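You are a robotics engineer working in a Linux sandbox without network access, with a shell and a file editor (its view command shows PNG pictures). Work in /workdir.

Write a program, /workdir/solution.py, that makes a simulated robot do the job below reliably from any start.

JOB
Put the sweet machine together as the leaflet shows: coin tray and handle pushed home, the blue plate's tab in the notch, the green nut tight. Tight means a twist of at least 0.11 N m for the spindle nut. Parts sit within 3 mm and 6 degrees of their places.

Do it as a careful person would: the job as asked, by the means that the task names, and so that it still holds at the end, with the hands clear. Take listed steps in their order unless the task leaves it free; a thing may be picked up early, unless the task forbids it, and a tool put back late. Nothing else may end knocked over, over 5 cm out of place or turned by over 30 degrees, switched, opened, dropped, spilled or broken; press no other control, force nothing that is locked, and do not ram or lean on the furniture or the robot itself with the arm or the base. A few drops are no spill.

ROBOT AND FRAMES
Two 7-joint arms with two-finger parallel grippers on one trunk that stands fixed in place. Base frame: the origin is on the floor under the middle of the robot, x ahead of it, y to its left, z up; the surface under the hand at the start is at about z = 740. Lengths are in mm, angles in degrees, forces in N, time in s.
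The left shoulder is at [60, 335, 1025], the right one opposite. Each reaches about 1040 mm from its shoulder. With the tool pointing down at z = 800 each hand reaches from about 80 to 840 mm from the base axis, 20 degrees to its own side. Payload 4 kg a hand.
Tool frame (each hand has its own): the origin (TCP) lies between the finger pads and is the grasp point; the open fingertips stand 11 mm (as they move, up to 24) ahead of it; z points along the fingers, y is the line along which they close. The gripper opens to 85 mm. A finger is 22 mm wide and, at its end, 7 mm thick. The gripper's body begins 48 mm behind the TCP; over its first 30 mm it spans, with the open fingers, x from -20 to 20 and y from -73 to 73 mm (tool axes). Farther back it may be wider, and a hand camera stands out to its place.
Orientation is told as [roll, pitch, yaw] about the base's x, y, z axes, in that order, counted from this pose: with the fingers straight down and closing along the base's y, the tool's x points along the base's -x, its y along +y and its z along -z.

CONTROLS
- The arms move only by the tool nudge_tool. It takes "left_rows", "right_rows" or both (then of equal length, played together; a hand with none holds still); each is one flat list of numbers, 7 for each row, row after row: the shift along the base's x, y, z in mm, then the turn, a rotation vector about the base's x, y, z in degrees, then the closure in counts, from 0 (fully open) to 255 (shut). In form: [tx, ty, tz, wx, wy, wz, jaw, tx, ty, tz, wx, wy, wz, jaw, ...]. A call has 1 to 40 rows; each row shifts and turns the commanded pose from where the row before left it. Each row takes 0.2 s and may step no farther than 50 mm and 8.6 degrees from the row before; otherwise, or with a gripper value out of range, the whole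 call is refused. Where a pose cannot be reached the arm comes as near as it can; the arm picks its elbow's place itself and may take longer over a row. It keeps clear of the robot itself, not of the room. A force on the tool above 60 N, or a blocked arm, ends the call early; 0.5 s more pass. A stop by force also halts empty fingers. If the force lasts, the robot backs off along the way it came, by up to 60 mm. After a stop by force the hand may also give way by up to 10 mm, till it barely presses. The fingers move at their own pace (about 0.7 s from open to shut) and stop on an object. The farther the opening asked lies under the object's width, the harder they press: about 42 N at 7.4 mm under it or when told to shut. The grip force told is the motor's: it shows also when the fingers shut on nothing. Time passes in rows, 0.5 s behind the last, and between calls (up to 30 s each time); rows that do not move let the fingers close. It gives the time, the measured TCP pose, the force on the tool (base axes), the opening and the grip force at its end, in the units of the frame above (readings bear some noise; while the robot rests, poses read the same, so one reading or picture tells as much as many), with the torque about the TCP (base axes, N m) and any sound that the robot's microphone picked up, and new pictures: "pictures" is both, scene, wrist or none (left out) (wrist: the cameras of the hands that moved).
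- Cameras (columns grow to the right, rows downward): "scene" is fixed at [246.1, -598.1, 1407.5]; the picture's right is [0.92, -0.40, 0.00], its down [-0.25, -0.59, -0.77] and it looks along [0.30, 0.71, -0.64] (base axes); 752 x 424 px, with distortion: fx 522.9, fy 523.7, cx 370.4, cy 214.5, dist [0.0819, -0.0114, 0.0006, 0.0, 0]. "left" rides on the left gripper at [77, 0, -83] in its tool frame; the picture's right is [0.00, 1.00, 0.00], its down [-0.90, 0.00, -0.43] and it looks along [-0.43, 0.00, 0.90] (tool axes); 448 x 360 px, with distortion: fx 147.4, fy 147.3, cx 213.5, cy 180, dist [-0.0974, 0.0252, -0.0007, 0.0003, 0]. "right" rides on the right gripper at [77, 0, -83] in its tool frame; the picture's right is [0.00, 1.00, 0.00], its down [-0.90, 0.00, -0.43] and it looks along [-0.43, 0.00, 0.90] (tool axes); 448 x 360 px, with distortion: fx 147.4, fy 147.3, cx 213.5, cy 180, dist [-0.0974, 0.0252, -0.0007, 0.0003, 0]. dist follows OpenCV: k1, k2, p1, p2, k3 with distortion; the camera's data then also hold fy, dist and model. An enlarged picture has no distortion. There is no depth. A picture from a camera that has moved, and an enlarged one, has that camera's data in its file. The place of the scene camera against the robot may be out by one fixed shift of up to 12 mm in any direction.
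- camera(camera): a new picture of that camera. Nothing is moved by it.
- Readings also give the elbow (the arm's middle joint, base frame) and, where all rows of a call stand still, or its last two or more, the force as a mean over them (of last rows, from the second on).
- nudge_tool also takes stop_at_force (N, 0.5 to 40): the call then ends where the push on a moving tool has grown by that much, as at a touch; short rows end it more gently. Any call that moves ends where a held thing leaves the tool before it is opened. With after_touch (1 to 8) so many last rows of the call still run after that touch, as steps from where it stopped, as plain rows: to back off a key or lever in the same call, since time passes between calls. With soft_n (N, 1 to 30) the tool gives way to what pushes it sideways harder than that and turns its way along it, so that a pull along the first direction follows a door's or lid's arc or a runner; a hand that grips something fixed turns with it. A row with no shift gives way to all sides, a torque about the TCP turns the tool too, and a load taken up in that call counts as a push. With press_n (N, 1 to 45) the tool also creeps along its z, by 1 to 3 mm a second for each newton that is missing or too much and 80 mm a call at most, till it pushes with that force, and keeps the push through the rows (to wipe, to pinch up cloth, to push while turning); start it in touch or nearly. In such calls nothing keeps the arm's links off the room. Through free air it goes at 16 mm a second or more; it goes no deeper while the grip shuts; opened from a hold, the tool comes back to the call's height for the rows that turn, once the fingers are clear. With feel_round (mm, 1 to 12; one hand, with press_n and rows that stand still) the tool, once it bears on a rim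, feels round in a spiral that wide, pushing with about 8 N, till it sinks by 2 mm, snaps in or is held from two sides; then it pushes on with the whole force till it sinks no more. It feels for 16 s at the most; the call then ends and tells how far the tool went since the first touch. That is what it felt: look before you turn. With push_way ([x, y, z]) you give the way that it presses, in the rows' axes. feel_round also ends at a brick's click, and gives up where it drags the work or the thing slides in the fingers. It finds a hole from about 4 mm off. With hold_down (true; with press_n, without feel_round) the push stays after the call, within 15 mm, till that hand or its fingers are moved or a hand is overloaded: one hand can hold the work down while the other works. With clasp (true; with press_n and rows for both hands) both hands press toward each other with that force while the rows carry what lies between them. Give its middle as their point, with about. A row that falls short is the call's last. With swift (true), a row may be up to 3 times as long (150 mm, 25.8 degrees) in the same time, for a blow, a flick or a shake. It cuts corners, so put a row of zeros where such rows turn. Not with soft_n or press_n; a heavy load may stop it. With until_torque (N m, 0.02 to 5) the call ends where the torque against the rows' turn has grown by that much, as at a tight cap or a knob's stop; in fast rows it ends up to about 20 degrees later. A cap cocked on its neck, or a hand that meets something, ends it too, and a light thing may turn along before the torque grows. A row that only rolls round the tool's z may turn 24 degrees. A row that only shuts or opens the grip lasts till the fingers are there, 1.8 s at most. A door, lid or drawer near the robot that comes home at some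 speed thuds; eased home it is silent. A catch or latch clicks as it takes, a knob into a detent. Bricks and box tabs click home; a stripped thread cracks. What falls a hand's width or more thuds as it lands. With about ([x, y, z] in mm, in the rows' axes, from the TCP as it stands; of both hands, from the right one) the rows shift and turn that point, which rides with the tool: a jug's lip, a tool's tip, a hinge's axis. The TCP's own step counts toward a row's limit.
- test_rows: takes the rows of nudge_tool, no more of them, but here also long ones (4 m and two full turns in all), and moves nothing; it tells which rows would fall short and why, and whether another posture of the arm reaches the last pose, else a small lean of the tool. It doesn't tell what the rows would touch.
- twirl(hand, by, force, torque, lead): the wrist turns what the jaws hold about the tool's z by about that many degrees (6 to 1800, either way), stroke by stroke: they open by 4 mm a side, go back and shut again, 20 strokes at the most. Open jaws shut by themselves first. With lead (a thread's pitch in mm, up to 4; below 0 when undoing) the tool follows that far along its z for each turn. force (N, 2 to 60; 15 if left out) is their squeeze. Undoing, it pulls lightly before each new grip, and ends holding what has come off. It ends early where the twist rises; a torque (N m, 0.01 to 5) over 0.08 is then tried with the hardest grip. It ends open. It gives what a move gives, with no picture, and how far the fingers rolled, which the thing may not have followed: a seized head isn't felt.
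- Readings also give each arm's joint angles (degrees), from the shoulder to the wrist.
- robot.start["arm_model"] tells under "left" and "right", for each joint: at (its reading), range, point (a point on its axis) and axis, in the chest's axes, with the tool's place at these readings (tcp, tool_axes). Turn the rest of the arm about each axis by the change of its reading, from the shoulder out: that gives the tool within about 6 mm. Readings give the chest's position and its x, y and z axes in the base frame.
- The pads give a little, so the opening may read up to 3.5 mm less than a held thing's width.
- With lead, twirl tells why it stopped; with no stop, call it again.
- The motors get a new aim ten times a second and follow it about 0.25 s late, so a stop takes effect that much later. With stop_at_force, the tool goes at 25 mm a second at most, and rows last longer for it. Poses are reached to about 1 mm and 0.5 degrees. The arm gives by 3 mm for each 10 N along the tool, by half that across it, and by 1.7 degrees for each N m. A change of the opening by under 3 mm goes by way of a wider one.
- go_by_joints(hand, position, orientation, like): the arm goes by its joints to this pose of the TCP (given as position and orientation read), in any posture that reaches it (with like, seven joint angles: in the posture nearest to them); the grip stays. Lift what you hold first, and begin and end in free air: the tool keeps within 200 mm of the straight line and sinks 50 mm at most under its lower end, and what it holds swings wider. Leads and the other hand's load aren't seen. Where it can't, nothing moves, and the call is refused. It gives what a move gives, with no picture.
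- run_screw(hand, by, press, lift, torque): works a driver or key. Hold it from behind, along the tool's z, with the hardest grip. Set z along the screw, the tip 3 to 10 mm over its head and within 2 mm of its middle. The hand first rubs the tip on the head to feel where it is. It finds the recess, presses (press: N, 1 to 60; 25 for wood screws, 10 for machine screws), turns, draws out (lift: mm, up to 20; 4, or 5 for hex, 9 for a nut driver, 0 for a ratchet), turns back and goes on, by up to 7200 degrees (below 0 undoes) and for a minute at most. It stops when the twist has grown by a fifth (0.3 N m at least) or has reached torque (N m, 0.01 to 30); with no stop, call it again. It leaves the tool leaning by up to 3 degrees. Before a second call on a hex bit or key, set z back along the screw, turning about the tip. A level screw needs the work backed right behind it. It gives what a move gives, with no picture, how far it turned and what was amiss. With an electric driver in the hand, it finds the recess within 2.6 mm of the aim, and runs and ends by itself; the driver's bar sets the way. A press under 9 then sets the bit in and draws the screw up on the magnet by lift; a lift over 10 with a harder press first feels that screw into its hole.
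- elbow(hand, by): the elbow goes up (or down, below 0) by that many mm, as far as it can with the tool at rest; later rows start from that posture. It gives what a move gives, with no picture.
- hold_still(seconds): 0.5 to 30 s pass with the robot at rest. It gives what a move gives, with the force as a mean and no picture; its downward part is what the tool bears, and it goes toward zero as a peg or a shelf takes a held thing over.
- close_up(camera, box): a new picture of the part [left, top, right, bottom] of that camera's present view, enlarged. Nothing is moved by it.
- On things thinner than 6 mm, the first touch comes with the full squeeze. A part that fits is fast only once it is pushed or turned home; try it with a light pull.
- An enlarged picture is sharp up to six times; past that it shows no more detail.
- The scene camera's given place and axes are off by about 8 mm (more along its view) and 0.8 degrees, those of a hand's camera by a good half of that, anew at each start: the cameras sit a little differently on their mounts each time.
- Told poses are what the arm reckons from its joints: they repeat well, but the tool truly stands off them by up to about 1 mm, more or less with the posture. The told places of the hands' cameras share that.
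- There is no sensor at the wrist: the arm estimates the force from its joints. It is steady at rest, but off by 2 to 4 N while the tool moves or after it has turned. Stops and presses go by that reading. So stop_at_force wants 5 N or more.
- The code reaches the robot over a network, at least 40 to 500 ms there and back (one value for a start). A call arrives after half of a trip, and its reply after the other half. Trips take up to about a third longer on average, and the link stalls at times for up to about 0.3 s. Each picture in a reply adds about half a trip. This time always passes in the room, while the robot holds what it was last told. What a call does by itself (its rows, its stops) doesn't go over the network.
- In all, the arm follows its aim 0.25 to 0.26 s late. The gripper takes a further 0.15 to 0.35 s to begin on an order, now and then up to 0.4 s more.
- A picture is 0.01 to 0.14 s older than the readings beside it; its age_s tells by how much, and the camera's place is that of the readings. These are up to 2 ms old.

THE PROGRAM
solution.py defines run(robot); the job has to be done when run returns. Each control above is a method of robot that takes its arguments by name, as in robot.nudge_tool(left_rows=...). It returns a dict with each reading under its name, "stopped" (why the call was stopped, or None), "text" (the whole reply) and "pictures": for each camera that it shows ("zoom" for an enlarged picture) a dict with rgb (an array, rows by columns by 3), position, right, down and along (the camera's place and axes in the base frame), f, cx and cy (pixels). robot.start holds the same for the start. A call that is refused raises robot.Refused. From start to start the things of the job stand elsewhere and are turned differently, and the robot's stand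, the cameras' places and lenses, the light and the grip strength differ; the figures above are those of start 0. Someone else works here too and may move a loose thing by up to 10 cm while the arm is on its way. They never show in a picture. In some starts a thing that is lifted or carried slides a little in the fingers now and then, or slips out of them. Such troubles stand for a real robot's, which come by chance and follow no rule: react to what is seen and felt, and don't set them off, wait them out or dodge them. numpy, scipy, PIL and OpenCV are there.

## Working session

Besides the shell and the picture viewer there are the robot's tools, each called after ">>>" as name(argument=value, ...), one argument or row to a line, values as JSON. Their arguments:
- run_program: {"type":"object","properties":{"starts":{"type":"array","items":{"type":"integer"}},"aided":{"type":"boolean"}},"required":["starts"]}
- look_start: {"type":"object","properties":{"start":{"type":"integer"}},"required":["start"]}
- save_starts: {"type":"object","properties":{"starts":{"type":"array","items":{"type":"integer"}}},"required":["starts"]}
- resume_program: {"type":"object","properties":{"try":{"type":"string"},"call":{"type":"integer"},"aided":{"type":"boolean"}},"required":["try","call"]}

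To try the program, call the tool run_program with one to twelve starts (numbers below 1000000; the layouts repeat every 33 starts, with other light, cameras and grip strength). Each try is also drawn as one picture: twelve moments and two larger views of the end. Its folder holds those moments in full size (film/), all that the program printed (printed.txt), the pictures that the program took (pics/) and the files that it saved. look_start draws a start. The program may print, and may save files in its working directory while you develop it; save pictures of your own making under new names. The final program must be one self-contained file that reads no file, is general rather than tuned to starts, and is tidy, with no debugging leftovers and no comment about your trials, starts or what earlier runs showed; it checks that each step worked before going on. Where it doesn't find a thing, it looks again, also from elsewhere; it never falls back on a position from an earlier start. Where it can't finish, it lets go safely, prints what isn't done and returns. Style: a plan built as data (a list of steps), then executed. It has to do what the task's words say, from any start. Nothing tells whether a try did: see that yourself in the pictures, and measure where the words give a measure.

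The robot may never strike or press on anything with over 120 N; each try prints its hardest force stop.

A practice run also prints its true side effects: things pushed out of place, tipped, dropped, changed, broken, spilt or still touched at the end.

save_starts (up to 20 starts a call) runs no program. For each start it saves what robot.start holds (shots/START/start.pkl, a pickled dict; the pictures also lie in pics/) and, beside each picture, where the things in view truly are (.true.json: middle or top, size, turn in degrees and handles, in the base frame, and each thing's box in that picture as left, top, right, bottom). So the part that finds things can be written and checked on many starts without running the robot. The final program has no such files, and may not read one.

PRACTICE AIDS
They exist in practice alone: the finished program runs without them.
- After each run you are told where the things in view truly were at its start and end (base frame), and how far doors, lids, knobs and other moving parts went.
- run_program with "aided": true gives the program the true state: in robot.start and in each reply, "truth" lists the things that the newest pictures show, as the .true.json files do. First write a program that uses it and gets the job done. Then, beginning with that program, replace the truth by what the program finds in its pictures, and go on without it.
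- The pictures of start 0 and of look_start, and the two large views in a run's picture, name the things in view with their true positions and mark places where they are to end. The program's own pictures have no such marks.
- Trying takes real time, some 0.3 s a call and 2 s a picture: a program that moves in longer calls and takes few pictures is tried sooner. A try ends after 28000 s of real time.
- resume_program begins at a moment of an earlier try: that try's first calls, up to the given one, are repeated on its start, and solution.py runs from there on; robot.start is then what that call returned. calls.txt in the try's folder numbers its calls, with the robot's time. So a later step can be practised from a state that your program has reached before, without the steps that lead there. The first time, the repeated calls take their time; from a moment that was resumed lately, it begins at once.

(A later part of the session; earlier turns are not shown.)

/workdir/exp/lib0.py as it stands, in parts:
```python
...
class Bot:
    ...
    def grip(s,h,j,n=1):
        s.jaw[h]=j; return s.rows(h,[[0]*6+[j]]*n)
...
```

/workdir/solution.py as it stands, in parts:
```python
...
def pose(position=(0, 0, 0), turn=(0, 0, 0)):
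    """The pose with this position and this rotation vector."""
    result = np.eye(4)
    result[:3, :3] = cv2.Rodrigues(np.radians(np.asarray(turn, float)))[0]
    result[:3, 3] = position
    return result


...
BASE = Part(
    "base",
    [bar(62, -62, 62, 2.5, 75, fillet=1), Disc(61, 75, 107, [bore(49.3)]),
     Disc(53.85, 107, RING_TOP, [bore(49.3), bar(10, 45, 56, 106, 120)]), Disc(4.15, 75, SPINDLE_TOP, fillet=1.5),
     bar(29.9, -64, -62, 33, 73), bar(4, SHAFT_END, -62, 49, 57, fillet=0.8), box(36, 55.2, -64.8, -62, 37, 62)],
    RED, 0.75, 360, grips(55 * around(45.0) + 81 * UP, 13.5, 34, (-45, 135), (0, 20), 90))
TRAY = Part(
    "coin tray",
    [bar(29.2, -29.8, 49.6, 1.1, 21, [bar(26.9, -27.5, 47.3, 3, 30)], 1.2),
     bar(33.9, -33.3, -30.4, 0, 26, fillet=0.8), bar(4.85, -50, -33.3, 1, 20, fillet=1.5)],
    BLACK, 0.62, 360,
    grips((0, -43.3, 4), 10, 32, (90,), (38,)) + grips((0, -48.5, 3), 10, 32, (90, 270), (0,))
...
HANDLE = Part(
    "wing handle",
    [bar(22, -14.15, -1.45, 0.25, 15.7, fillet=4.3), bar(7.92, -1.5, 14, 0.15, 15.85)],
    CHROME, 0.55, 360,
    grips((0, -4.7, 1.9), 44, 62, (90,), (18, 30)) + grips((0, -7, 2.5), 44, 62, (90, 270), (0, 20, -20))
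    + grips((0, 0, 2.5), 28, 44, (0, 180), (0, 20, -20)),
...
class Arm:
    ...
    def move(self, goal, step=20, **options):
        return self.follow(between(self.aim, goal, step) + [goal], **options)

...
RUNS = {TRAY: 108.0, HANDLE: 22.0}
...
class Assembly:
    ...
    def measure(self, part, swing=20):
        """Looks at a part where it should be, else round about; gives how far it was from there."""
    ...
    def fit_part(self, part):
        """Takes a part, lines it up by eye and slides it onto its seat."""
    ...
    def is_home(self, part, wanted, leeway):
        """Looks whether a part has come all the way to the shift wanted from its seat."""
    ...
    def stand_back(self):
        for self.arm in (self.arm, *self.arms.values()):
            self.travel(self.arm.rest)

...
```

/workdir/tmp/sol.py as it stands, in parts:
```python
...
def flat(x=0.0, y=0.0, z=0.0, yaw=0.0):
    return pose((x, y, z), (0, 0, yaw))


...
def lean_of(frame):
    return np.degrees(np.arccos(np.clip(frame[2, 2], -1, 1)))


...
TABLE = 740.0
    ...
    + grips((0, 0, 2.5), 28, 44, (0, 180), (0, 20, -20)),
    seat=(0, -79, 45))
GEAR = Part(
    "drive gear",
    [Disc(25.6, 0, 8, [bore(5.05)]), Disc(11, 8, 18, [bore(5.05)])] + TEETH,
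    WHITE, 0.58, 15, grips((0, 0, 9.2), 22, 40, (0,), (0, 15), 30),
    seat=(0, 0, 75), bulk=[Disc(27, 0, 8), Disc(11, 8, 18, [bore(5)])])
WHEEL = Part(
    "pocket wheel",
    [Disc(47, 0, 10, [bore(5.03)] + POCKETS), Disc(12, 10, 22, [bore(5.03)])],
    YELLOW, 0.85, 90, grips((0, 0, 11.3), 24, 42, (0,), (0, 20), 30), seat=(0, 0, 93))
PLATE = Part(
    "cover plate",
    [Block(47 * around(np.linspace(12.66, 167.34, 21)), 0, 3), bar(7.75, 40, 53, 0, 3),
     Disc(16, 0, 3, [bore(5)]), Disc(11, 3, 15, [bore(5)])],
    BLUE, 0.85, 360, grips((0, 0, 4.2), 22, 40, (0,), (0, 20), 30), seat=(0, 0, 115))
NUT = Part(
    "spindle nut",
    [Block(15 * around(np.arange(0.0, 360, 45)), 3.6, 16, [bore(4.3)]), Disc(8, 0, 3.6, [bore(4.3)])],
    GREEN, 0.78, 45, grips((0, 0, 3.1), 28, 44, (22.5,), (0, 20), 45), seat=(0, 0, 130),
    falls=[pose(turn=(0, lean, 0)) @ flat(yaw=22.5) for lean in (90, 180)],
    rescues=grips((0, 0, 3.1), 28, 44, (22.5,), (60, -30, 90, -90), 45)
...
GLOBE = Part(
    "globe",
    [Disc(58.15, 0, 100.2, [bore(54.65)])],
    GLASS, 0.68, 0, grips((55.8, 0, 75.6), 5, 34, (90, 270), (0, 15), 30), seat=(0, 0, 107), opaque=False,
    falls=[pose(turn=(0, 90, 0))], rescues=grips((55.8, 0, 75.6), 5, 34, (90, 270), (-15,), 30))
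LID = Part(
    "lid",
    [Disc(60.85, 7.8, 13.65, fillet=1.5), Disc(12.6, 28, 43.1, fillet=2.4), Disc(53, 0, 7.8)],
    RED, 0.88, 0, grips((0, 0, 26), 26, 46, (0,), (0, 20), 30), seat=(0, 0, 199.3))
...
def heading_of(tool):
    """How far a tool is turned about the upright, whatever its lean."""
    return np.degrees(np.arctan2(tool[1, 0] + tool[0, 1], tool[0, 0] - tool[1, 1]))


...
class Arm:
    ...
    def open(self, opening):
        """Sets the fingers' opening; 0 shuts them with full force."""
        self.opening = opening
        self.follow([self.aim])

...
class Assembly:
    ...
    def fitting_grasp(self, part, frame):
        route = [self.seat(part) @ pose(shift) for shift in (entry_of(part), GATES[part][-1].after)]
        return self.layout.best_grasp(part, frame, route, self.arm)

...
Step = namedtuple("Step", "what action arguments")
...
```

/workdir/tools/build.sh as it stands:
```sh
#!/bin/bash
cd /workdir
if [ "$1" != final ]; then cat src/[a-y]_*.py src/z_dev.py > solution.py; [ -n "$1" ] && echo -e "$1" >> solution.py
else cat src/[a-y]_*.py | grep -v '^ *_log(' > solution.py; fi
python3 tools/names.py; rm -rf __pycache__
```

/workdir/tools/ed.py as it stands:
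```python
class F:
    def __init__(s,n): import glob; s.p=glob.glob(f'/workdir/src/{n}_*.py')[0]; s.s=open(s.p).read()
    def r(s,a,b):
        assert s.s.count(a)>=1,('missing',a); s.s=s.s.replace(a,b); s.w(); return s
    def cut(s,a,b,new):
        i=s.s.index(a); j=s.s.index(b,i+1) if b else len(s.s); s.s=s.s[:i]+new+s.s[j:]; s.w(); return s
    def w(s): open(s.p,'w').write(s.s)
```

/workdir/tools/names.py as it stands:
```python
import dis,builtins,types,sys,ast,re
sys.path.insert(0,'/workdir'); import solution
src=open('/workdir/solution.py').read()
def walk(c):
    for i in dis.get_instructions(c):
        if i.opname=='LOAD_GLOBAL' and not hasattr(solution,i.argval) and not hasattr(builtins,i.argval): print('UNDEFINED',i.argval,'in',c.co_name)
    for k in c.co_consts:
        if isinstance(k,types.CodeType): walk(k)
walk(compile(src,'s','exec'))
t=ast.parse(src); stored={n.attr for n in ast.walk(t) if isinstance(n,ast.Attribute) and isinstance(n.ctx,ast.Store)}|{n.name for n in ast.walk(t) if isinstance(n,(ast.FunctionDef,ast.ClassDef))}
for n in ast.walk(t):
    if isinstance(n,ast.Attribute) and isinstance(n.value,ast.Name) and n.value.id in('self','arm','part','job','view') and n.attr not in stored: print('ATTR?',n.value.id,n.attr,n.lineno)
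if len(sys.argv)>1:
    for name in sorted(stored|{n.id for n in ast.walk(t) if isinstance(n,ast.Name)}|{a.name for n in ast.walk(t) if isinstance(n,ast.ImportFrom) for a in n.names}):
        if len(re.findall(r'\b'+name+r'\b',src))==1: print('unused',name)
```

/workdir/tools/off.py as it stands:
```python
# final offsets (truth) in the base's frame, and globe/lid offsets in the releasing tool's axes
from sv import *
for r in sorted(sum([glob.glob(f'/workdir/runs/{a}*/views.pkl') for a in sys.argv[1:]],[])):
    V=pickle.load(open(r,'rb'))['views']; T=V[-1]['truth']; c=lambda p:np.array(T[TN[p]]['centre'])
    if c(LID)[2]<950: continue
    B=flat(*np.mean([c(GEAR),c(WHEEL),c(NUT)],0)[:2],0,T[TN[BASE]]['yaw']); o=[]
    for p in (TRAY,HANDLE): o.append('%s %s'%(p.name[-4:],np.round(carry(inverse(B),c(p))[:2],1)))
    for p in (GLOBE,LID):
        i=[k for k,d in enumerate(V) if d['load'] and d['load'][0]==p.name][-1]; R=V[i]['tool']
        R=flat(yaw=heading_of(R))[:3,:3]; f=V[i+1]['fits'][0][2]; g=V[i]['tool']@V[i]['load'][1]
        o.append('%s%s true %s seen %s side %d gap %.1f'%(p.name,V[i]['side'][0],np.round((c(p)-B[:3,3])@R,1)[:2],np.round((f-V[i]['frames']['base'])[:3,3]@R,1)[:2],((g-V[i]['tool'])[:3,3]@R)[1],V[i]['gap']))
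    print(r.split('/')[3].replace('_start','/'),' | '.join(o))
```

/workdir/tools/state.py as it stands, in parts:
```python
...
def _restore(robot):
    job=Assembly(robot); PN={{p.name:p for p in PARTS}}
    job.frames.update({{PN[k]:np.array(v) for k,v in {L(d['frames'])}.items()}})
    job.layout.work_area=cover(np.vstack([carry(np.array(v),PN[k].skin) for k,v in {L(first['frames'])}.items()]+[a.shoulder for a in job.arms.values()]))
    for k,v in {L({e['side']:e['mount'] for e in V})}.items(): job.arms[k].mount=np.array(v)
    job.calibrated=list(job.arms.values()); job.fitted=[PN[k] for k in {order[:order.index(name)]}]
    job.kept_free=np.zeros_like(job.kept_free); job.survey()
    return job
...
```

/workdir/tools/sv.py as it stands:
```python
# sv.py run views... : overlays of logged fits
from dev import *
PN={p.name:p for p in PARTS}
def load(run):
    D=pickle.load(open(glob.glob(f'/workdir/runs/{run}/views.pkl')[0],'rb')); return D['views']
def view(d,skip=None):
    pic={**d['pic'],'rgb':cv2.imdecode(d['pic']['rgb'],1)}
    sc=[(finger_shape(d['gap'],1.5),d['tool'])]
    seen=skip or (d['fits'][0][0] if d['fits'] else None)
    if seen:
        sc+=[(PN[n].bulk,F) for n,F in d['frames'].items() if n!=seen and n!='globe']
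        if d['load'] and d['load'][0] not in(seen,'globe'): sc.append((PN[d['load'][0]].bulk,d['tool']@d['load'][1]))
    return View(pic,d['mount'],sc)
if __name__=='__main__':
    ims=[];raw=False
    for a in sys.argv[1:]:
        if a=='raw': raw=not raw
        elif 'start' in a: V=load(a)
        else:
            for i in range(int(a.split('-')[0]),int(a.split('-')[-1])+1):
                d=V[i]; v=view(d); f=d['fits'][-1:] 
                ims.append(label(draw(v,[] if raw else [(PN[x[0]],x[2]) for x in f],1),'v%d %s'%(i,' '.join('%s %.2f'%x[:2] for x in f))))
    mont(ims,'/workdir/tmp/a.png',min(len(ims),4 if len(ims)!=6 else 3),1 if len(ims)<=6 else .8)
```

```bash
cd /workdir && for r in 030 032 035 043 044; do python3 tools/off.py $r | cut -c1-52; done | awk '{printf "%s%s", $0, (NR%2?"   ":"\n")}'; echo; for d in runs/04[34]_start*; do echo -n "$d "; grep -A0 "stop_at_force': 12" $d/trace.txt | grep -E " 2[0-9] \[" | head -1 | sed 's/.* e \[/e [/; s/Tz.*\]//' | cut -c1-100; done; sed -n 1,153p src/d_arm.py
```

```text
030/10 tray [ -0.5 -32. ] | ndle [  0.1 -80. ] | glo   030/11 tray [ -1.2 -33. ] | ndle [  0.2 -80.1] | glo
030/12 tray [ -0.6 -32. ] | ndle [  0.5 -79.4] | glo   030/14 tray [ -0.5 -32.7] | ndle [  0.2 -80.5] | glo
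030/16 tray [  0.9 -32.4] | ndle [ -0.2 -79.5] | glo   030/17 tray [  0.1 -31.8] | ndle [ -0.2 -79.8] | glo
032/11 tray [  2.3 -31.8] | ndle [  0.8 -79.8] | glo   032/18 tray [ -1.2 -31.7] | ndle [ -0.3 -79.2] | glo
032/19 tray [ -0.4 -32.3] | ndle [  1.  -79.8] | glo   032/2 tray [  1.1 -32.1] | ndle [ -0.3 -79.6] | glob
032/3 tray [  0.5 -31.2] | ndle [  0.4 -79.5] | glob   032/4 tray [  0.7 -32.2] | ndle [  0.6 -80.5] | glob
035/33 tray [  1.5 -32.1] | ndle [  0.2 -80.8] | glo   035/34 tray [ -0.3 -31.8] | ndle [ -0.  -79.7] | glo
035/38 tray [  0.8 -33. ] | ndle [  0.2 -80.1] | glo   035/39 tray [  1.9 -32.7] | ndle [ -0.8 -79.5] | glo
035/40 tray [  1.3 -32.7] | ndle [ -0.7 -79.7] | glo   035/41 tray [  1.3 -31.8] | ndle [ -0.7 -80.2] | glo
043/34 tray [  0.7 -32.6] | ndle [ -0.1 -80.3] | glo   043/35 tray [  0.4 -32.4] | ndle [ -0.5 -80.2] | glo
043/36 tray [ -1.1 -32. ] | ndle [ -0.2 -80.3] | glo   043/42 tray [  0.7 -35.1] | ndle [  0.7 -80.2] | glo
043/46 tray [  2.  -32.1] | ndle [  0.5 -80.1] | glo   043/48 tray [  0.8 -32.1] | ndle [ -0.6 -80.2] | glo
044/37 tray [ -0.7 -33.6] | ndle [  0.1 -79.6] | glo   044/42 tray [  1.4 -34. ] | ndle [ -0.4 -80.2] | glo
044/43 tray [ -1.6 -31.7] | ndle [  0.1 -79.7] | glo   044/44 tray [  2.  -32.1] | ndle [  0.5 -79.1] | glo
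044/45 tray [ -1.  -31.8] | ndle [ -0.8 -79.7] | glo   044/47 tray [  0.3 -32.5] | ndle [ -0.1 -80. ] | glo

runs/043_start34 e [-1.1 0.8 -0.8] F [-1 3 -0]   
runs/043_start35 e [-0.9 -1.5 -0.2] F [-4 -1 -0]   
runs/043_start36 e [-1.0 0.6 -0.6] F [-1 1 2]   
runs/043_start42 e [-6.6 0.9 -1.5] F [-10 -1 3]   
runs/043_start46 e [-1.5 -0.5 -1.3] F [-4 0 -0]   
runs/043_start48 e [-1.0 -0.1 -0.4] F [-2 -1 -1]   
runs/044_start37 e [-0.7 0.9 -0.3] F [-1 0 3]   
runs/044_start42 e [-2.6 -0.6 -0.8] F [-6 -0 -2]   
runs/044_start43 e [-1.5 0.9 -0.1] F [-3 1 2]   
runs/044_start44 e [-1.0 -1.0 -0.9] F [-0 1 -1]   
runs/044_start45 e [-1.6 1.2 -0.5] F [-4 1 2]   
runs/044_start47 e [-1.4 -0.2 -0.7] F [-2 0 4]   
# ---------------------------------------------------------------- the arms

class Trouble(Exception):
    """Something that a step needs did not come about."""


UPPER_ARM, FOREARM, WRIST_TO_TCP = 420.8, 314.4, 309.5
NEAREST, FARTHEST = 265.0, 722.0


def raised(frame, height):
    return pose(height * UP) @ frame


def at_height(frame, height):
    return raised(frame, height - frame[2, 3])


def heading_of(tool):
    """How far a tool is turned about the upright, whatever its lean."""
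    return np.degrees(np.arctan2(tool[1, 0] + tool[0, 1], tool[0, 0] - tool[1, 1]))


def between(start, goal, step, winding=None, turn_step=7.5):
    """Tool poses along a straight line; on the way the tool turns about the upright by winding."""
    winding = wrap(heading_of(goal) - heading_of(start)) if winding is None else winding
    shift, lean = goal[:3, 3] - start[:3, 3], turn_of(flat(yaw=-winding) @ goal @ inverse(start))
    rows = int(max(length(shift) / step, np.hypot(winding, length(lean)) / turn_step)) + 1
    return [flat(*(start[:3, 3] + share * shift), share * winding) @ pose(turn=share * lean) @ pose(turn=turn_of(start))
            for share in np.arange(1, rows + 1) / rows]


class Arm:
    """One arm with its hand and camera: tool is the measured pose, aim the commanded one."""

    def __init__(self, robot, side):
        self.robot, self.side, self.outward = robot, side, 1 if side == "left" else -1
        self.shoulder = np.array([60.0, 335.0 * self.outward, 1025.0])
        self.rest = pointing((470, 490 * self.outward, 1010))
        self.note(robot.start)
        self.aim, self.opening = self.tool, self.gap
        self.lens = robot.start["pictures"][side]
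        self.bracket, self.mount = inverse(self.tool) @ camera_pose(self.lens), np.eye(4)

    def note(self, reply):
        turn = Rotation.from_euler("xyz", reply[self.side + "_orientation"], degrees=True)
        self.tool = pose(reply[self.side + "_position"], turn.as_rotvec(degrees=True)) @ pose(turn=(0, 180, 0))
        self.gap, self.joints = reply[self.side + "_finger_gap"], reply[self.side + "_joint angles"]
        self.twist, self.roll = reply[self.side + "_ft_torque"][2], self.outward * self.joints[6]

    def wrist(self, tool):
        """From the shoulder to the middle of the wrist."""
        return tool[:3, 3] - WRIST_TO_TCP * tool[:3, 2] - self.shoulder

    def bearing(self, tool):
        x, y, _ = self.wrist(tool)
        return np.degrees(np.arctan2(y, x))

    def strain(self, tool):
        """How awkward a pose is for the arm; infinite where it is out of reach."""
        wrist = self.wrist(tool)
        distance, bearing = length(wrist), self.bearing(tool)
        roll = abs(wrap(heading_of(tool) - bearing))
        if not NEAREST < distance < FARTHEST or roll > 145 or wrist[0] < 120:
            return np.inf
        slope = np.arcsin(wrist[2] / distance) - np.arccos(
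            (FOREARM ** 2 + distance ** 2 - UPPER_ARM ** 2) / (2 * FOREARM * distance))
        bend = np.degrees(np.arccos(tool[:3, 2] @ (np.cos(slope) * around(bearing) + np.sin(slope) * UP)))
        if bend > 108:
            return np.inf
        return ramp(distance, 670, FARTHEST) + ramp(distance, 330, NEAREST) + ramp(roll, 60, 145) ** 2 + ramp(bend, 20, 0)

    def within_reach(self, tool):
        """The pose, shifted level as far as is needed to bring it within the arm's length."""
        x, y, z = self.wrist(tool)
        limits = np.sqrt(np.maximum(np.array([NEAREST, FARTHEST]) ** 2 - z ** 2, 0))
        return pose((np.clip(np.hypot(x, y), *limits) - np.hypot(x, y)) * around(self.bearing(tool))) @ tool

    def windings(self, goal):
        """The two ways to turn to a goal's heading; first that which leaves the last joint nearer its middle."""
        roll = -self.outward * (self.joints[6] + 0.5 * self.joints[4]) + self.bearing(self.tool) - self.bearing(goal)
        short = wrap(heading_of(goal) - heading_of(self.aim))
        return sorted((short, short - np.copysign(360, short)), key=lambda winding: abs(roll + winding))

    def rows(self, start, path):
        jaw = int(np.clip(round(3 * (85 - self.opening)), 0, 255))
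        return {self.side + "_rows": [
            float(number) for before, after in zip([start] + path, path)
            for number in (*(after[:3, 3] - before[:3, 3]), *turn_of(after @ inverse(before)), jaw)]}

    def can_follow(self, path):
        stride = len(path) // 40 + 1
        return "every row is in reach" in self.robot.test_rows(**self.rows(self.aim, path[::-stride][::-1]))

    def follow(self, path, **options):
        """Goes through tool poses, a row for each; gives why it stopped early, if it did."""
        for first in range(0, len(path), 40):
            piece = path[first:first + 40]
            reply = self.robot.nudge_tool(**self.rows(self.aim, piece), **options)
            self.note(reply)
            left_over = inverse(self.tool) @ piece[-1]
            astray = "out of reach" in reply["text"] or length(left_over[:3, 3]) > 15 or length(turn_of(left_over)) > 6
            self.aim = self.tool if reply["stopped"] or astray else piece[-1]
            if reply["stopped"] or astray:
                return reply["stopped"] or "the arm fell short"
        return None

    def move(self, goal, step=20, **options):
        return self.follow(between(self.aim, goal, step) + [goal], **options)

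    def is_wound(self):
        return max(abs(self.joints[2]), abs(self.joints[4])) > 75

    def unwind(self):
        """Goes up into free air and stretches the wrist there, so that all joints can come back to their middles."""
        high = at_height(self.aim, max(TABLE + 330, self.aim[2, 3]))
        self.follow([self.within_reach(tool) for tool in between(self.aim, high, 25)])
        self.note(self.robot.go_by_joints(hand=self.side, position=[650, 335 * self.outward, 1125],
                                          orientation=[0, 50, 180], like=[0, 10, 0, 105, 0, 20, 0]))
        self.aim = self.tool

    def settle(self, goal, way):
        """Comes up to a pose in free air along a way, and again with less left over to the side."""
        for _ in range(3):
            self.follow(between(self.aim, pose(-4 * way) @ goal, 5) + [pose(-back * way) @ goal for back in (4, 2, 0, 0)])
            left_over = goal[:3, 3] - self.tool[:3, 3]
            self.aim = pose(-left_over) @ goal
            if length(np.cross(left_over, way)) < 0.5:
                break

    def open(self, opening):
        """Sets the fingers' opening; 0 shuts them with full force."""
        self.opening = opening
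        self.follow([self.aim])

    def look(self, bounds, screens):
        picture = self.robot.close_up(camera=self.side, box=[float(edge) for edge in bounds])["pictures"]["zoom"]
        return View(picture, self.mount, [(finger_shape(self.gap, 1.5), self.tool), *screens])

    def look_wide(self):
        height, width = self.lens["rgb"].shape[:2]
        return self.look((self.lens["cx"] - 0.325 * width, 0, self.lens["cx"] + 0.325 * width, 0.65 * height), ())

    def look_at(self, point, radius, screens):
        """An enlarged view of a ball around a point."""
        local = carry(inverse(self.tool @ self.bracket @ self.mount), point)
        ray, size = local[:2] / local[2], np.array(self.lens["rgb"].shape[1::-1])
        bent = ray * np.polyval([*self.lens["dist"][1::-1], 1], ray @ ray)
        half = size * np.clip(radius * self.lens["f"] / local[2] / size[1], 1 / 12, 0.4)
        middle = np.clip(bent * self.lens["f"] + (self.lens["cx"], self.lens["cy"]), half, size - half)
        return self.look((*(middle - half), *(middle + half)), screens)
```

```bash
cd /workdir && cat tools/state.py; echo ----; cat tmp/x.py; echo ----; head -c 600 tmp/res.py; echo; sed -n 165,172p runs/044_start42/calls.txt | cut -c1-150
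```

```text
# state.py RUN "part name": code that restores the job as it was before that part was taken; the call number goes to stderr
from sv import *
import re
run,name=sys.argv[1:3]; V=load(run)
l=[l for l in open(f'/workdir/runs/{run}/trace.txt') if '> fit_part '+name in l][0]; t=float(l.split()[0]); print('call',l.split()[2],'t',t,file=sys.stderr)
d=[d for d in V if d['t']>t+.1][0]; first=[e for e in V if len(e['frames'])==9][0]
order=['coin tray','wing handle','drive gear','pocket wheel','cover plate','spindle nut','globe','lid']
L=lambda D:{k:np.round(v,6).tolist() for k,v in D.items()}
print(f'''
def _restore(robot):
    job=Assembly(robot); PN={{p.name:p for p in PARTS}}
    job.frames.update({{PN[k]:np.array(v) for k,v in {L(d['frames'])}.items()}})
    job.layout.work_area=cover(np.vstack([carry(np.array(v),PN[k].skin) for k,v in {L(first['frames'])}.items()]+[a.shoulder for a in job.arms.values()]))
    for k,v in {L({e['side']:e['mount'] for e in V})}.items(): job.arms[k].mount=np.array(v)
    job.calibrated=list(job.arms.values()); job.fitted=[PN[k] for k in {order[:order.index(name)]}]
    job.kept_free=np.zeros_like(job.kept_free); job.survey()
    return job
''')
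----
def _try(job,f,*a):
    for k in range(4):
        try:
            if k: job.recover()
            return f(*a)
        except Trouble as e: print(e)
def _lay(job,p,R):
    g=p.grips; p.grips=p.rescues
    F=job.frames[p]; spot=flat(425,-140,TABLE)@R
    job.take(p,lambda: job.layout.best_grasp(p,job.frames[p],[spot],job.arm)); job.lift(); job.put_down(spot@job.load.grasp.spin); p.grips=g
def _run(robot):
    job=_restore(robot)
    _lay(job,GLOBE,flat(10,140,0,115)@GLOBE.rests[1]); job.recover()
    _try(job,job.fit_part,GLOBE)
    job.stand_back()
----

_run0 = run
def run(robot):
    class R:
        Refused=robot.Refused
        start={**robot.start,'pictures':{**robot.camera(camera='left')['pictures'],**robot.camera(camera='right')['pictures']}}
        def __getattr__(s,n): return getattr(robot,n)
    _run0(R())

165 285.4 s nudge_tool
166 285.5 s close_up
167 286.8 s close_up
168 287.1 s close_up
169 287.9 s test_rows
170 290.5 s nudge_tool
171 290.7 s close_up
172 291.6 s nudge_tool
```

```bash
cd /workdir && cat > /tmp/e.py <<'EOF'
from ed import F
F('f').r('''        self.arm.move(pose(1.5 * way) @ goal, 4, stop_at_force=12)
''', '''        self.arm.move(pose((3.5 if self.load.part in RUNS else 1.5) * way) @ goal, 4, stop_at_force=12)
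''').r('''            if self.measure(part) < 8:
''', '''            if self.measure(BASE if part in RUNS and part in self.fitted else part) < 8:
''')
EOF
cd tools && PYTHONPATH=.:$PYTHONPATH python3 /tmp/e.py; cd ..; tools/build.sh
(cd tools; python3 state.py 044_start42 "wing handle") >> solution.py
cat >> solution.py <<'EOF'
def _run(robot):
    job=_restore(robot)
    print(job.is_home(TRAY,(0,0,0),0.5)); job.fit_part(TRAY)
    job.fit_part(HANDLE); job.fit_part(HANDLE)
    print(job.is_home(TRAY,(0,0,0),0.5))
    job.stand_back()
EOF
cat tmp/res.py >> solution.py
```

```text
call 198 t 325.7
```

>>> resume_program(
  try="044_start42",
  call=163,
  aided=true,
)

```text
start 42: the program ran to its end; ended at 433 s after 108 calls; force stops 0; side effects: none; picture: runs/045_start42/film.png
truly, at the start (base frame, mm): sweet machine base middle [621.0, 95.0, 813.0], turned -94.0 degrees; coin tray middle [478.0, 26.0, 753.0], turned -23.0 degrees; wing handle middle [468.0, 127.0, 748.0], turned 56.0 degrees; drive gear middle [344.0, 298.0, 749.0], turned 46.0 degrees; pocket wheel middle [493.0, 251.0, 751.0], turned -55.0 degrees; cover plate middle [496.0, -96.0, 747.0], turned 92.0 degrees; sweet machine globe middle [665.0, 243.0, 790.0], turned 88.0 degrees; sweet machine lid middle [648.0, -80.0, 761.0], turned -139.0 degrees; spindle nut middle [377.0, 51.0, 748.0], turned 79.0 degrees; square post middle [540.0, 380.0, 841.0], turned -90.0 degrees; square post middle [620.0, 380.0, 841.0], turned -90.0 degrees; brass thumb nut middle [435.0, 350.0, 748.0], turned 90.0 degrees; small soy sauce bottle middle [585.0, -260.0, 801.0], turned 3.0 degrees; post block middle [580.0, 380.0, 754.0], turned -90.0 degrees; brass thumb nut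 middle [400.0, 410.0, 748.0], turned 90.0 degrees; small fish sauce bottle middle [660.0, -260.0, 801.0], turned 10.0 degrees
truly, at the end (base frame, mm): sweet machine base middle [621.0, 95.0, 813.0], turned -94.0 degrees; coin tray middle [598.0, 96.0, 758.0], turned -94.0 degrees; wing handle middle [551.0, 101.0, 792.0], turned -95.0 degrees; drive gear middle [344.0, 298.0, 749.0], turned 46.0 degrees; pocket wheel middle [493.0, 251.0, 751.0], turned -55.0 degrees; cover plate middle [496.0, -96.0, 747.0], turned 92.0 degrees; sweet machine globe middle [665.0, 243.0, 790.0], turned 88.0 degrees; sweet machine lid middle [648.0, -80.0, 761.0], turned -139.0 degrees; spindle nut middle [377.0, 51.0, 748.0], turned 79.0 degrees; square post middle [540.0, 380.0, 841.0], turned -90.0 degrees; peg hook middle [467.0, 551.0, 769.0], turned -90.0 degrees; square post middle [620.0, 380.0, 841.0], turned -90.0 degrees; bottle cap middle [494.0, -460.0, 749.0], turned 90.0 degrees; bottle cap middle [482.0, -400.0, 749.0], turned 90.0 degrees; peg hook middle [467.0, 617.0, 769.0], turned -90.0 degrees; brass thumb nut middle [400.0, 410.0, 748.0], turned 90.0 degrees
False
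True
t 433.2 real 231 views 30
```

```bash
cd /workdir && grep -n "VERIFY\|stop_at_force': 12\|TROUBLE\|FIT.*base" runs/045_start42/trace.txt | cut -c1-200 | sed 's/ q \[.*\]//' | head -30
```

```text
13: 301.4  142   14    FIT v5 base 1.09 [629.6 94.8 740.2] y-4.3 l0.0 n3 TRUE d[7.9 -9.2] y-94 l0 z740
14: 301.4  143   14    FIT v5 base 1.08 [629.5 94.8 740.3] y-94.3 l0.0 n1 TRUE d[-0.4 0.5] y-94 l0 z740
25: 313.5  153   22      FIT v11 base 1.14 [629.4 94.5 740.2] y-94.2 l0.0 n3 TRUE d[-0.6 0.1] y-94 l0 z740
30: 313.5  154   23  VERIFY coin tray [1.0 -1.3 -0.0] [0.4 0.0 0.3] 1.6
37: 317.7  157   26      FIT v13 base 1.09 [629.4 94.5 740.2] y-94.2 l0.0 n3 TRUE d[-0.6 0.1] y-94 l0 z740
43: 326.4  161   30     . n l 3 [4.7 0.9 0.7] {'stop_at_force': 12} -> [538.8 100.3 773.1] [-0.1 38.1 175.6] e [-4.0 -0.6 -0.3] F [-10 0 3] Tz -0.02 g 9.9 25  
56: 333.4  165   36        FIT v14 base 1.14 [629.5 94.5 740.4] y-94.2 l0.0 n3 TRUE d[-0.5 0.2] y-94 l0 z740
61: 333.4  166   37    VERIFY coin tray [0.9 -0.3 -0.0] [0.2 0.0 0.4] 0.6
82: 358.4  178   50      FIT v17 base 1.05 [627.8 95.9 739.6] y-95.0 l0.0 n3 TRUE d[-2.1 1.7] y-94 l0 z740
114: 382.2  197   67      . n r 5 [14.9 -1.3 0.0] {'stop_at_force': 12} -> [524.9 104.1 812.1] [0.4 17.7 175.1] e [-14.5 1.3 0.8] F [1 0 1] Tz 0.03 g 43.9 25 row 4 (right han
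126: 392.6  205   74      . n r 5 [14.9 -1.3 0.0] {'stop_at_force': 12} -> [537.5 102.5 811.7] [-0.3 18.5 175.0] e [-2.8 0.4 1.3] F [-5 0 5] Tz 0.0 g 43.9 25  
140: 399.4  209   80        FIT v23 base 1.13 [628.2 95.8 739.3] y-95.0 l0.0 n3 TRUE d[-1.8 1.6] y-94 l0 z740
145: 399.4  210   81    VERIFY wing handle [0.4 -1.2 -0.0] [0.1 0.0 0.1] 1.3
152: 403.4  213   84      FIT v25 base 1.13 [628.2 96.1 739.3] y-95.0 l0.0 n3 TRUE d[-1.8 1.9] y-94 l0 z740
159: 413.8  218   89     . n r 3 [4.5 0.1 0.1] {'stop_at_force': 12} -> [536.6 103.5 810.2] [0.1 17.8 175.0] e [-4.6 -0.2 0.0] F [-7 -4 2] Tz 0.0 g 43.9 24  
172: 420.5  222   95        FIT v26 base 1.15 [628.5 95.6 739.4] y-95.0 l0.0 n3 TRUE d[-1.5 1.4] y-94 l0 z740
177: 420.5  223   96    VERIFY wing handle [-0.2 -1.4 0.0] [0.2 -0.0 -0.1] 1.5
184: 423.3  225   99      FIT v28 base 1.15 [628.3 95.6 739.5] y-95.1 l0.0 n3 TRUE d[-1.7 1.4] y-94 l0 z740
189: 423.3  226  100  VERIFY coin tray [0.7 0.2 -0.0] [0.1 0.0 0.2] -0.0
```

```bash
cd /workdir && grep -h "VERIFY wing" runs/03[025]*/trace.txt runs/04[34]*/trace.txt | awk '{print $NF}' | sort -n | uniq -c | awk '{printf "%s×%s ", $2, $1}'; echo; grep -h "VERIFY coin" runs/03[025]*/trace.txt runs/04[34]*/trace.txt | awk '{print $NF}' | sort -n | uniq -c | awk '{printf "%s×%s ", $2, $1}'; echo; cat src/e_plan.py
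```

```text
-0.1×1 -0.0×1 0.2×2 0.4×2 0.5×2 0.6×6 0.7×5 0.8×7 0.9×8 1.0×7 1.1×5 1.2×3 1.3×5 1.4×2 1.5×1 1.6×2 1.7×1 
-0.4×1 -0.3×1 -0.2×3 -0.1×4 -0.0×1 0.0×2 0.1×4 0.2×7 0.3×8 0.4×5 0.5×3 0.6×3 0.7×2 0.8×4 0.9×3 1.1×1 1.2×1 1.3×1 1.6×1 1.7×1 1.8×1 2.1×1 2.2×1 2.4×1 2.5×1 
# ---------------------------------------------------------------- choosing grasps and places

Grasp = namedtuple("Grasp", "cost arm grip spin")
Stand = namedtuple("Stand", "cost frame room blockers")

HOVER = 55.0
TALLEST_STRANGER = TABLE + 215
RUNS = {TRAY: 108.0, HANDLE: 22.0}
BASE_OUTLINE = [(-68, -68, 0), (-25, -94, 0), (25, -94, 0), (68, -68, 0), (68, 68, 0), (-68, 68, 0)]


def cells_of(points):
    return np.clip(np.round((points - GRID[0, 0])[..., :2] / CELL), 0, np.array(GRID.shape[:2]) - 1).astype(np.int32)


def cover(points):
    """The table's cells within the outline of these points."""
    return cv2.fillConvexPoly(np.zeros(GRID.shape[:2], np.uint8), cv2.convexHull(cells_of(points)[:, ::-1].copy()), 1) > 0


def depth_in(cells):
    return CELL * np.minimum(cv2.distanceTransform(cells.astype(np.uint8), cv2.DIST_L2, 5), 250)


def lookup(cells, points):
    return cells[tuple(np.moveaxis(cells_of(points), -1, 0))]


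def glide(start, goal, number):
    """Level poses from one to another."""
    shift, turn = goal[:3, 3] - start[:3, 3], wrap(yaw_of(goal) - yaw_of(start))
    return [flat(*(start[:3, 3] + share * shift), yaw_of(start) + share * turn) for share in np.linspace(0, 1, number)]


class Layout:
    """Where the parts are, where the table is bare, and where things of no concern to the job may stand."""

    def __init__(self, arms):
        self.arms, self.frames = arms, {}
        self.bare_depth, self.strange_depth = np.zeros(GRID.shape[:2]), np.full(GRID.shape[:2], 99.0)
        self.strange, self.work_area = self.strange_depth > 0, None

    def map_table(self, views):
        skins = [carry(frame, part.skin) for part, frame in self.frames.items()]
        under = np.any([cover(points) for points in skins], 0)
        hidden = np.any([cover(view.on_level(view.pixels(points), TABLE)) for view in views for points in skins], 0)
        bare = depth_in(~under) < 10
        for view in views:
            shade = np.log(sample(view.image, view.pixels(GRID)) + 8)
            even = cv2.morphologyEx(shade, cv2.MORPH_GRADIENT, np.ones((3, 3))).max(-1) < 0.22
            bare |= even & (colour_map(view, BARE) > 0.5)
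        free = cv2.medianBlur((bare | (depth_in(~hidden) < 14)).astype(np.uint8), 5) > 0
        regions = cv2.connectedComponents((depth_in(free) > 12).astype(np.uint8))[1]
        free = depth_in(~np.isin(regions, regions[under & (regions > 0)])) < 14
        if self.work_area is None:
            self.work_area = cover(np.vstack(skins + [arm.shoulder for arm in self.arms]))
        outside = depth_in(~self.work_area)
        self.strange = depth_in(~free) > CELL
        self.bare_depth = depth_in(free & (depth_in(~bare) < 10) & (outside < 45))
        self.strange_depth = depth_in(~(self.work_area | (free & bare))) + 0.3 * outside

    def screens(self, seen):
        return [(part.bulk, frame) for part, frame in self.frames.items() if part is not seen and part.opaque]

    def clearance(self, points, ignored=None):
        """How near points come to the parts, up to 40."""
        least = 40.0
        for part, frame in self.frames.items():
            near = points[length(points - carry(frame, part.middle)) < part.size + least]
            if part is not ignored and len(near):
                least = min(least, distance_to(part.bulk, carry(inverse(frame), near)).min())
        return least

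    def straying(self, points):
        """How far low points reach in among things that are not the job's."""
        return lookup(self.strange_depth, points[points[:, 2] < TALLEST_STRANGER]).max(initial=0)

    def crowding(self, tool, opening, ignored=None):
        """How cramped the hand is in a pose; infinite where it would touch."""
        points = carry(tool, hand_skin(opening))
        room = self.clearance(points, ignored)
        if room < 1.5 or points[:, 2].min() < TABLE - 1:
            return np.inf
        return 3 * ramp(room, 15, 0) ** 2 + self.straying(points) / 20

    def lifted_clear(self, path, body, low):
        """A path of the tool, raised so that the body it carries clears everything; if low, no sooner than need be."""
        allowed = max(self.straying(carry(end, body)) for end in (path[0], path[-1])) + 10
        ends, heights = (path[0][2, 3], path[-1][2, 3]), []
        for tool in path:
            for height in count(min(ends), 10):
                points = carry(at_height(tool, height), body)
                if points[:, 2].min() > TABLE + 20 and self.straying(points) <= allowed and self.clearance(points) > 18:
                    heights.append(height)
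                    break
        if not low:
            return [at_height(tool, max(tool[2, 3], *heights)) for tool in path]
        heights = np.max([[ends[0]] + heights[:-1], heights, heights[1:] + [ends[1]]], 0)
        heights = np.minimum(np.maximum.accumulate(heights), np.maximum.accumulate(heights[::-1])[::-1])
        return [at_height(tool, height) for tool, height in zip(path, heights)]

    def best_grasp(self, part, frame, route, favourite):
        """The easiest way to take a part from a pose along a route of poses, spun as its symmetry allows."""
        known, spins = {}, range(0, 360, max(part.period, 30))

        def cost(arm, tool, opening):
            key = arm.side, (np.round(tool, 2) + 0.0).tobytes()
            if key not in known:
                strain = max(arm.strain(tool), arm.strain(raised(tool, 25)))
                known[key] = strain if np.isinf(strain) else strain + self.crowding(tool, opening, part)
            return known[key]

        best = Grasp(np.inf, None, None, None)
        for arm, grip in product(self.arms, part.grips if lean_of(frame) < 45 else part.rescues):
            taking = grip.cost + cost(arm, frame @ grip.tool, grip.opening) + 0.3 * (arm is not favourite)
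            for spin in spins if taking < best.cost else ():
                tools = [goal @ flat(yaw=spin) @ grip.tool for goal in route]
                total = (taking + max(cost(arm, tool, grip.opening) for tool in tools)
                         + abs(wrap(heading_of(tools[0]) - heading_of(frame @ grip.tool))) / 360)
                if total < best.cost:
                    best = Grasp(total, arm, grip, flat(yaw=spin))
        return best

    def free_spots(self, part, frame, kept_free, rest=0):
        """Poses for a part on bare table, clear of the others and of the cells kept free; the handiest first."""
        taken = np.any([cover(carry(place, other.skin)) for other, place in self.frames.items() if other is not part], 0)
        room = np.minimum(np.minimum(depth_in(~taken), self.bare_depth), depth_in(~kept_free) + 9)
        middles, found = GRID[::3, ::3][room[::3, ::3] > 20], []
        handiest = 180 if rest else -90 if part in RUNS else yaw_of(frame)
        for turn in (0, 30, -30, 60, -60, 90, -90) if rest or part.period == 360 else (0,):
            lying = flat(yaw=handiest + turn) @ part.rests[rest]
            least = lookup(room, middles + carry(lying, part.skin)[:, None]).min(0, initial=99)
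            costs = length((middles - frame[:3, 3])[:, :2]) / 150 + 3 * ramp(least, 35, 10) + abs(turn) / 90
            found += [(cost, middle, lying) for cost, middle in zip(costs[least > 10], middles[least > 10])]
        return [pose(middle) @ lying for _, middle, lying in sorted(found, key=lambda option: option[0])[:300]]

    def stand_strain(self, stand, part):
        """How awkward a part is to put on, in its first grip, with the base standing so."""
        frame = pose(stand[:3, 3] + 25 * UP) if part is NUT else stand
        tools = [frame @ flat(y=-run) @ part.seat @ part.grips[0].tool for run in (RUNS.get(part, 0), 0)]
        return (min(max(arm.strain(tool) for tool in tools) for arm in self.arms) / 2
                + self.straying(carry(tools[0], hand_skin(32))) / 30)

    def best_stand(self, loose):
        """Where the base should stand for the next steps, the cells which that needs, and the parts in the way.

        While the tray is loose the front has to be free; after that the nut has to be in reach from straight above.
        """
        base = self.frames[BASE]
        options = [(0.0, base)] + [
            (1.5 + np.hypot(x, y) / 80 + abs(wrap(yaw - yaw_of(base))) / 120, flat(*(base[:3, 3] + (x, y, 0)), yaw))
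            for x, y, yaw in product(range(-160, 61, 20), range(-120, 121, 20), (yaw_of(base), *range(-150, -29, 15)))]
        cells = {part: cover(carry(self.frames[part], part.skin)) for part in loose}
        best = Stand(np.inf, None, None, None)
        for cost, stand in sorted(options, key=lambda option: option[0]):
            if cost >= best.cost:
                break
            slack = 0 if stand is base else 8
            nut_cost = self.stand_strain(pose((slack, 0, 0)) @ stand, NUT)
            if TRAY in loose:
                cost += min(nut_cost, 2.5) + self.stand_strain(stand, TRAY) + self.stand_strain(stand, HANDLE)
            else:
                cost += nut_cost + self.stand_strain(stand, HANDLE)
            if cost >= best.cost:
                continue
            lane, elbow_room = (cover(carry(stand, bar(half + slack, -run - slack, -60, 0, 1).corners)) & (TRAY in loose)
                                for half, run in ((41, 200), (75, 300)))
            poses = [base] + glide(flat(*stand[:3, 3], yaw_of(base)), stand, 9)
            swept = cover(np.vstack([carry(frame, BASE_OUTLINE) for frame in poses])) & (stand is not base)
            blockers = [part for part in loose if np.any(
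                cells[part] & (swept if part is TRAY else swept | elbow_room if part in (GLOBE, LID) else swept | lane))]
            cost += sum(0.6 + (part.size / 55) ** 3 for part in blockers) + np.sum(self.strange & (swept | lane)) / 3
            if cost < best.cost and all(self.free_spots(part, self.frames[part], swept | lane) for part in blockers):
                best = Stand(cost, stand, swept | lane, sorted(blockers, key=lambda part: -part.size))
        return best
```

```bash
cd /workdir && sed -i 's/seat=(0, -79, 45))/seat=(0, -79.7, 45))/' src/b_parts.py && tools/build.sh final && cp solution.py tmp/sol.py && tools/build.sh && cd tmp && cat > /tmp/t.py <<'EOF'
import sys,pickle; sys.path.insert(0,'/workdir/tmp')
from sol import *
class R: start=pickle.load(open('/workdir/shots/0/start.pkl','rb'))
job=Assembly(R())
job.layout.strange_depth*=0
for b in [(630,95,-94),(699,-129,-119),(699,80,-75),(664,0,-87)]:
    job.frames.clear(); job.frames[BASE]=flat(b[0],b[1],TABLE,b[2]); job.fitted=[]
    for p in (TRAY,HANDLE,GEAR,WHEEL,PLATE,NUT,GLOBE,LID):
        job.frames[p]=job.frames[BASE]@p.seat; job.fitted.append(p)
        if p in (NUT,LID):
            g=job.fitting_grasp(HANDLE,job.frames[HANDLE]); print(b,p.name,round(g.cost,2),g.arm and g.arm.side,g.grip and (round(heading_of(g.grip.tool)),round(180-lean_of(g.grip.tool))))
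EOF
python3 /tmp/t.py; rm -rf __pycache__
```

```text
(630, 95, -94) spindle nut 0.91 right (90, 18)
(630, 95, -94) lid 3.02 right (-90, 20)
(699, -129, -119) spindle nut 0.91 left (90, 18)
(699, -129, -119) lid 2.75 right (-90, 20)
(699, 80, -75) spindle nut 0.91 right (90, 18)
(699, 80, -75) lid 3.19 left (-90, 20)
(664, 0, -87) spindle nut 0.91 right (90, 18)
(664, 0, -87) lid 3.44 left (-90, 20)
```

View /workdir/runs/044_start47/film.png

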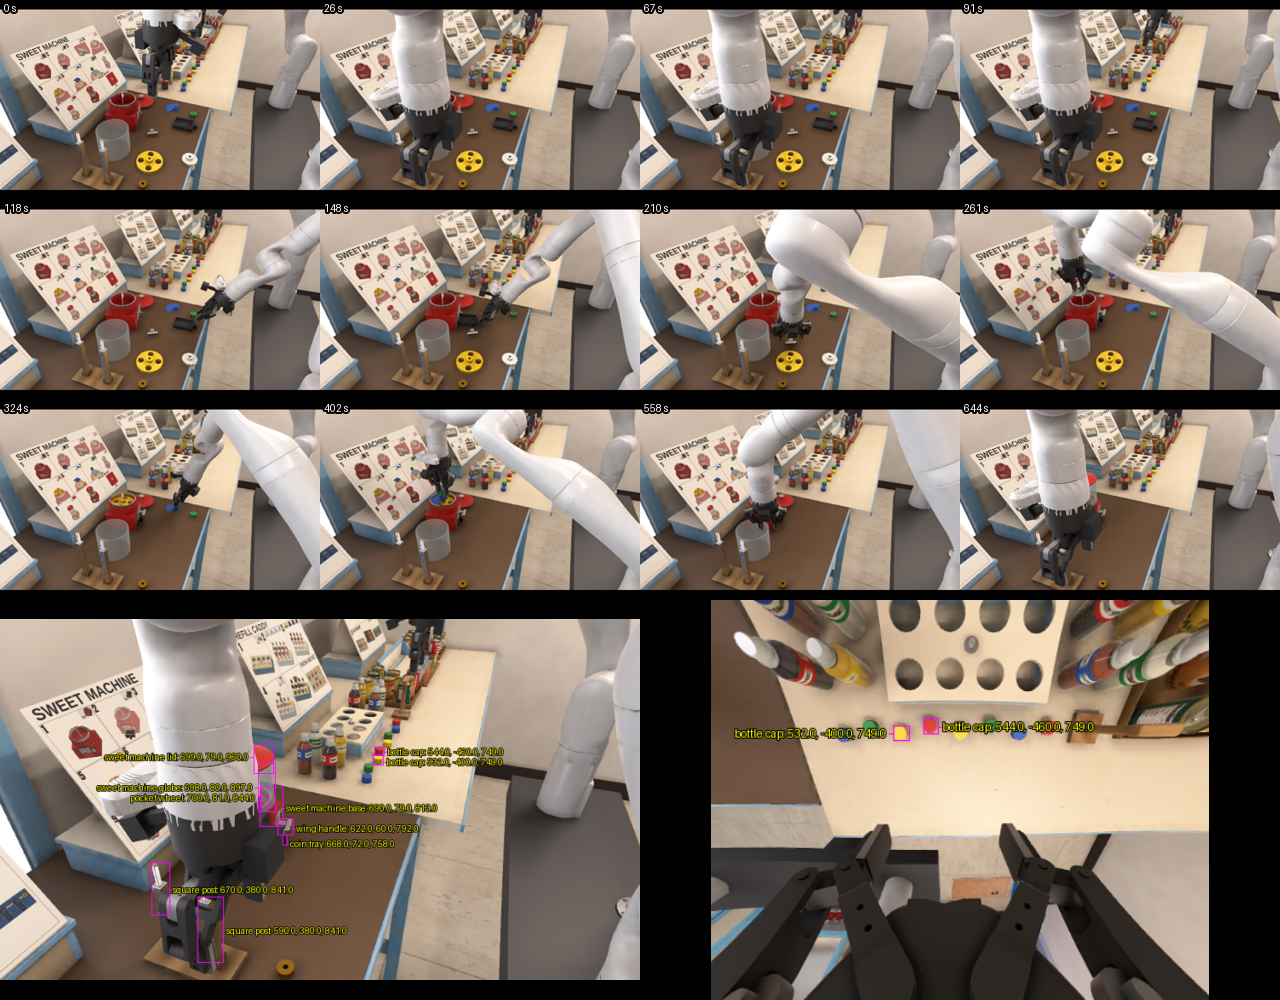

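```bash
cd /workdir && cat > /tmp/e.py <<'EOF'
from ed import F
F('f').r('''    Step("see that the wing handle is still home", Assembly.keep_home, (HANDLE,)),
''', '').r('''    Step("put the globe on",''', '''    Step("see that the wing handle is still home", Assembly.keep_home, (HANDLE,)),
    Step("put the globe on",''')
EOF
cd tools && PYTHONPATH=.:$PYTHONPATH python3 /tmp/e.py; cd ..; tools/build.sh; ls exp | head -40; ls runs | head -30 | tr '\n' ' '; echo; grep -il "click" runs/*/printed.txt runs/*/trace.txt | head; grep -l "hold_down\|press_n" exp/* | head
```

```text
e1.py
e10.py
e11.py
e12.py
e13.py
e14.py
e15.py
e16.py
e2.py
e3.py
e4.py
e5.py
e6.py
e7.py
e8.py
e9.py
lib0.py
002_start0 003_start0 004_start0 005_start0 006_start0 007_start0 008_start0 009_start0 010_start0 011_start0 012_start0 013_start0 014_start0 015_start0 016_start0 017_start0 018_start0 019_start0 020_start0 021_start0 022_start0 023_start1 023_start13 023_start15 023_start17 023_start2 023_start5 023_start6 023_start8 024_start0 
exp/e10.py
exp/e11.py
exp/e6.py
exp/e8.py
```

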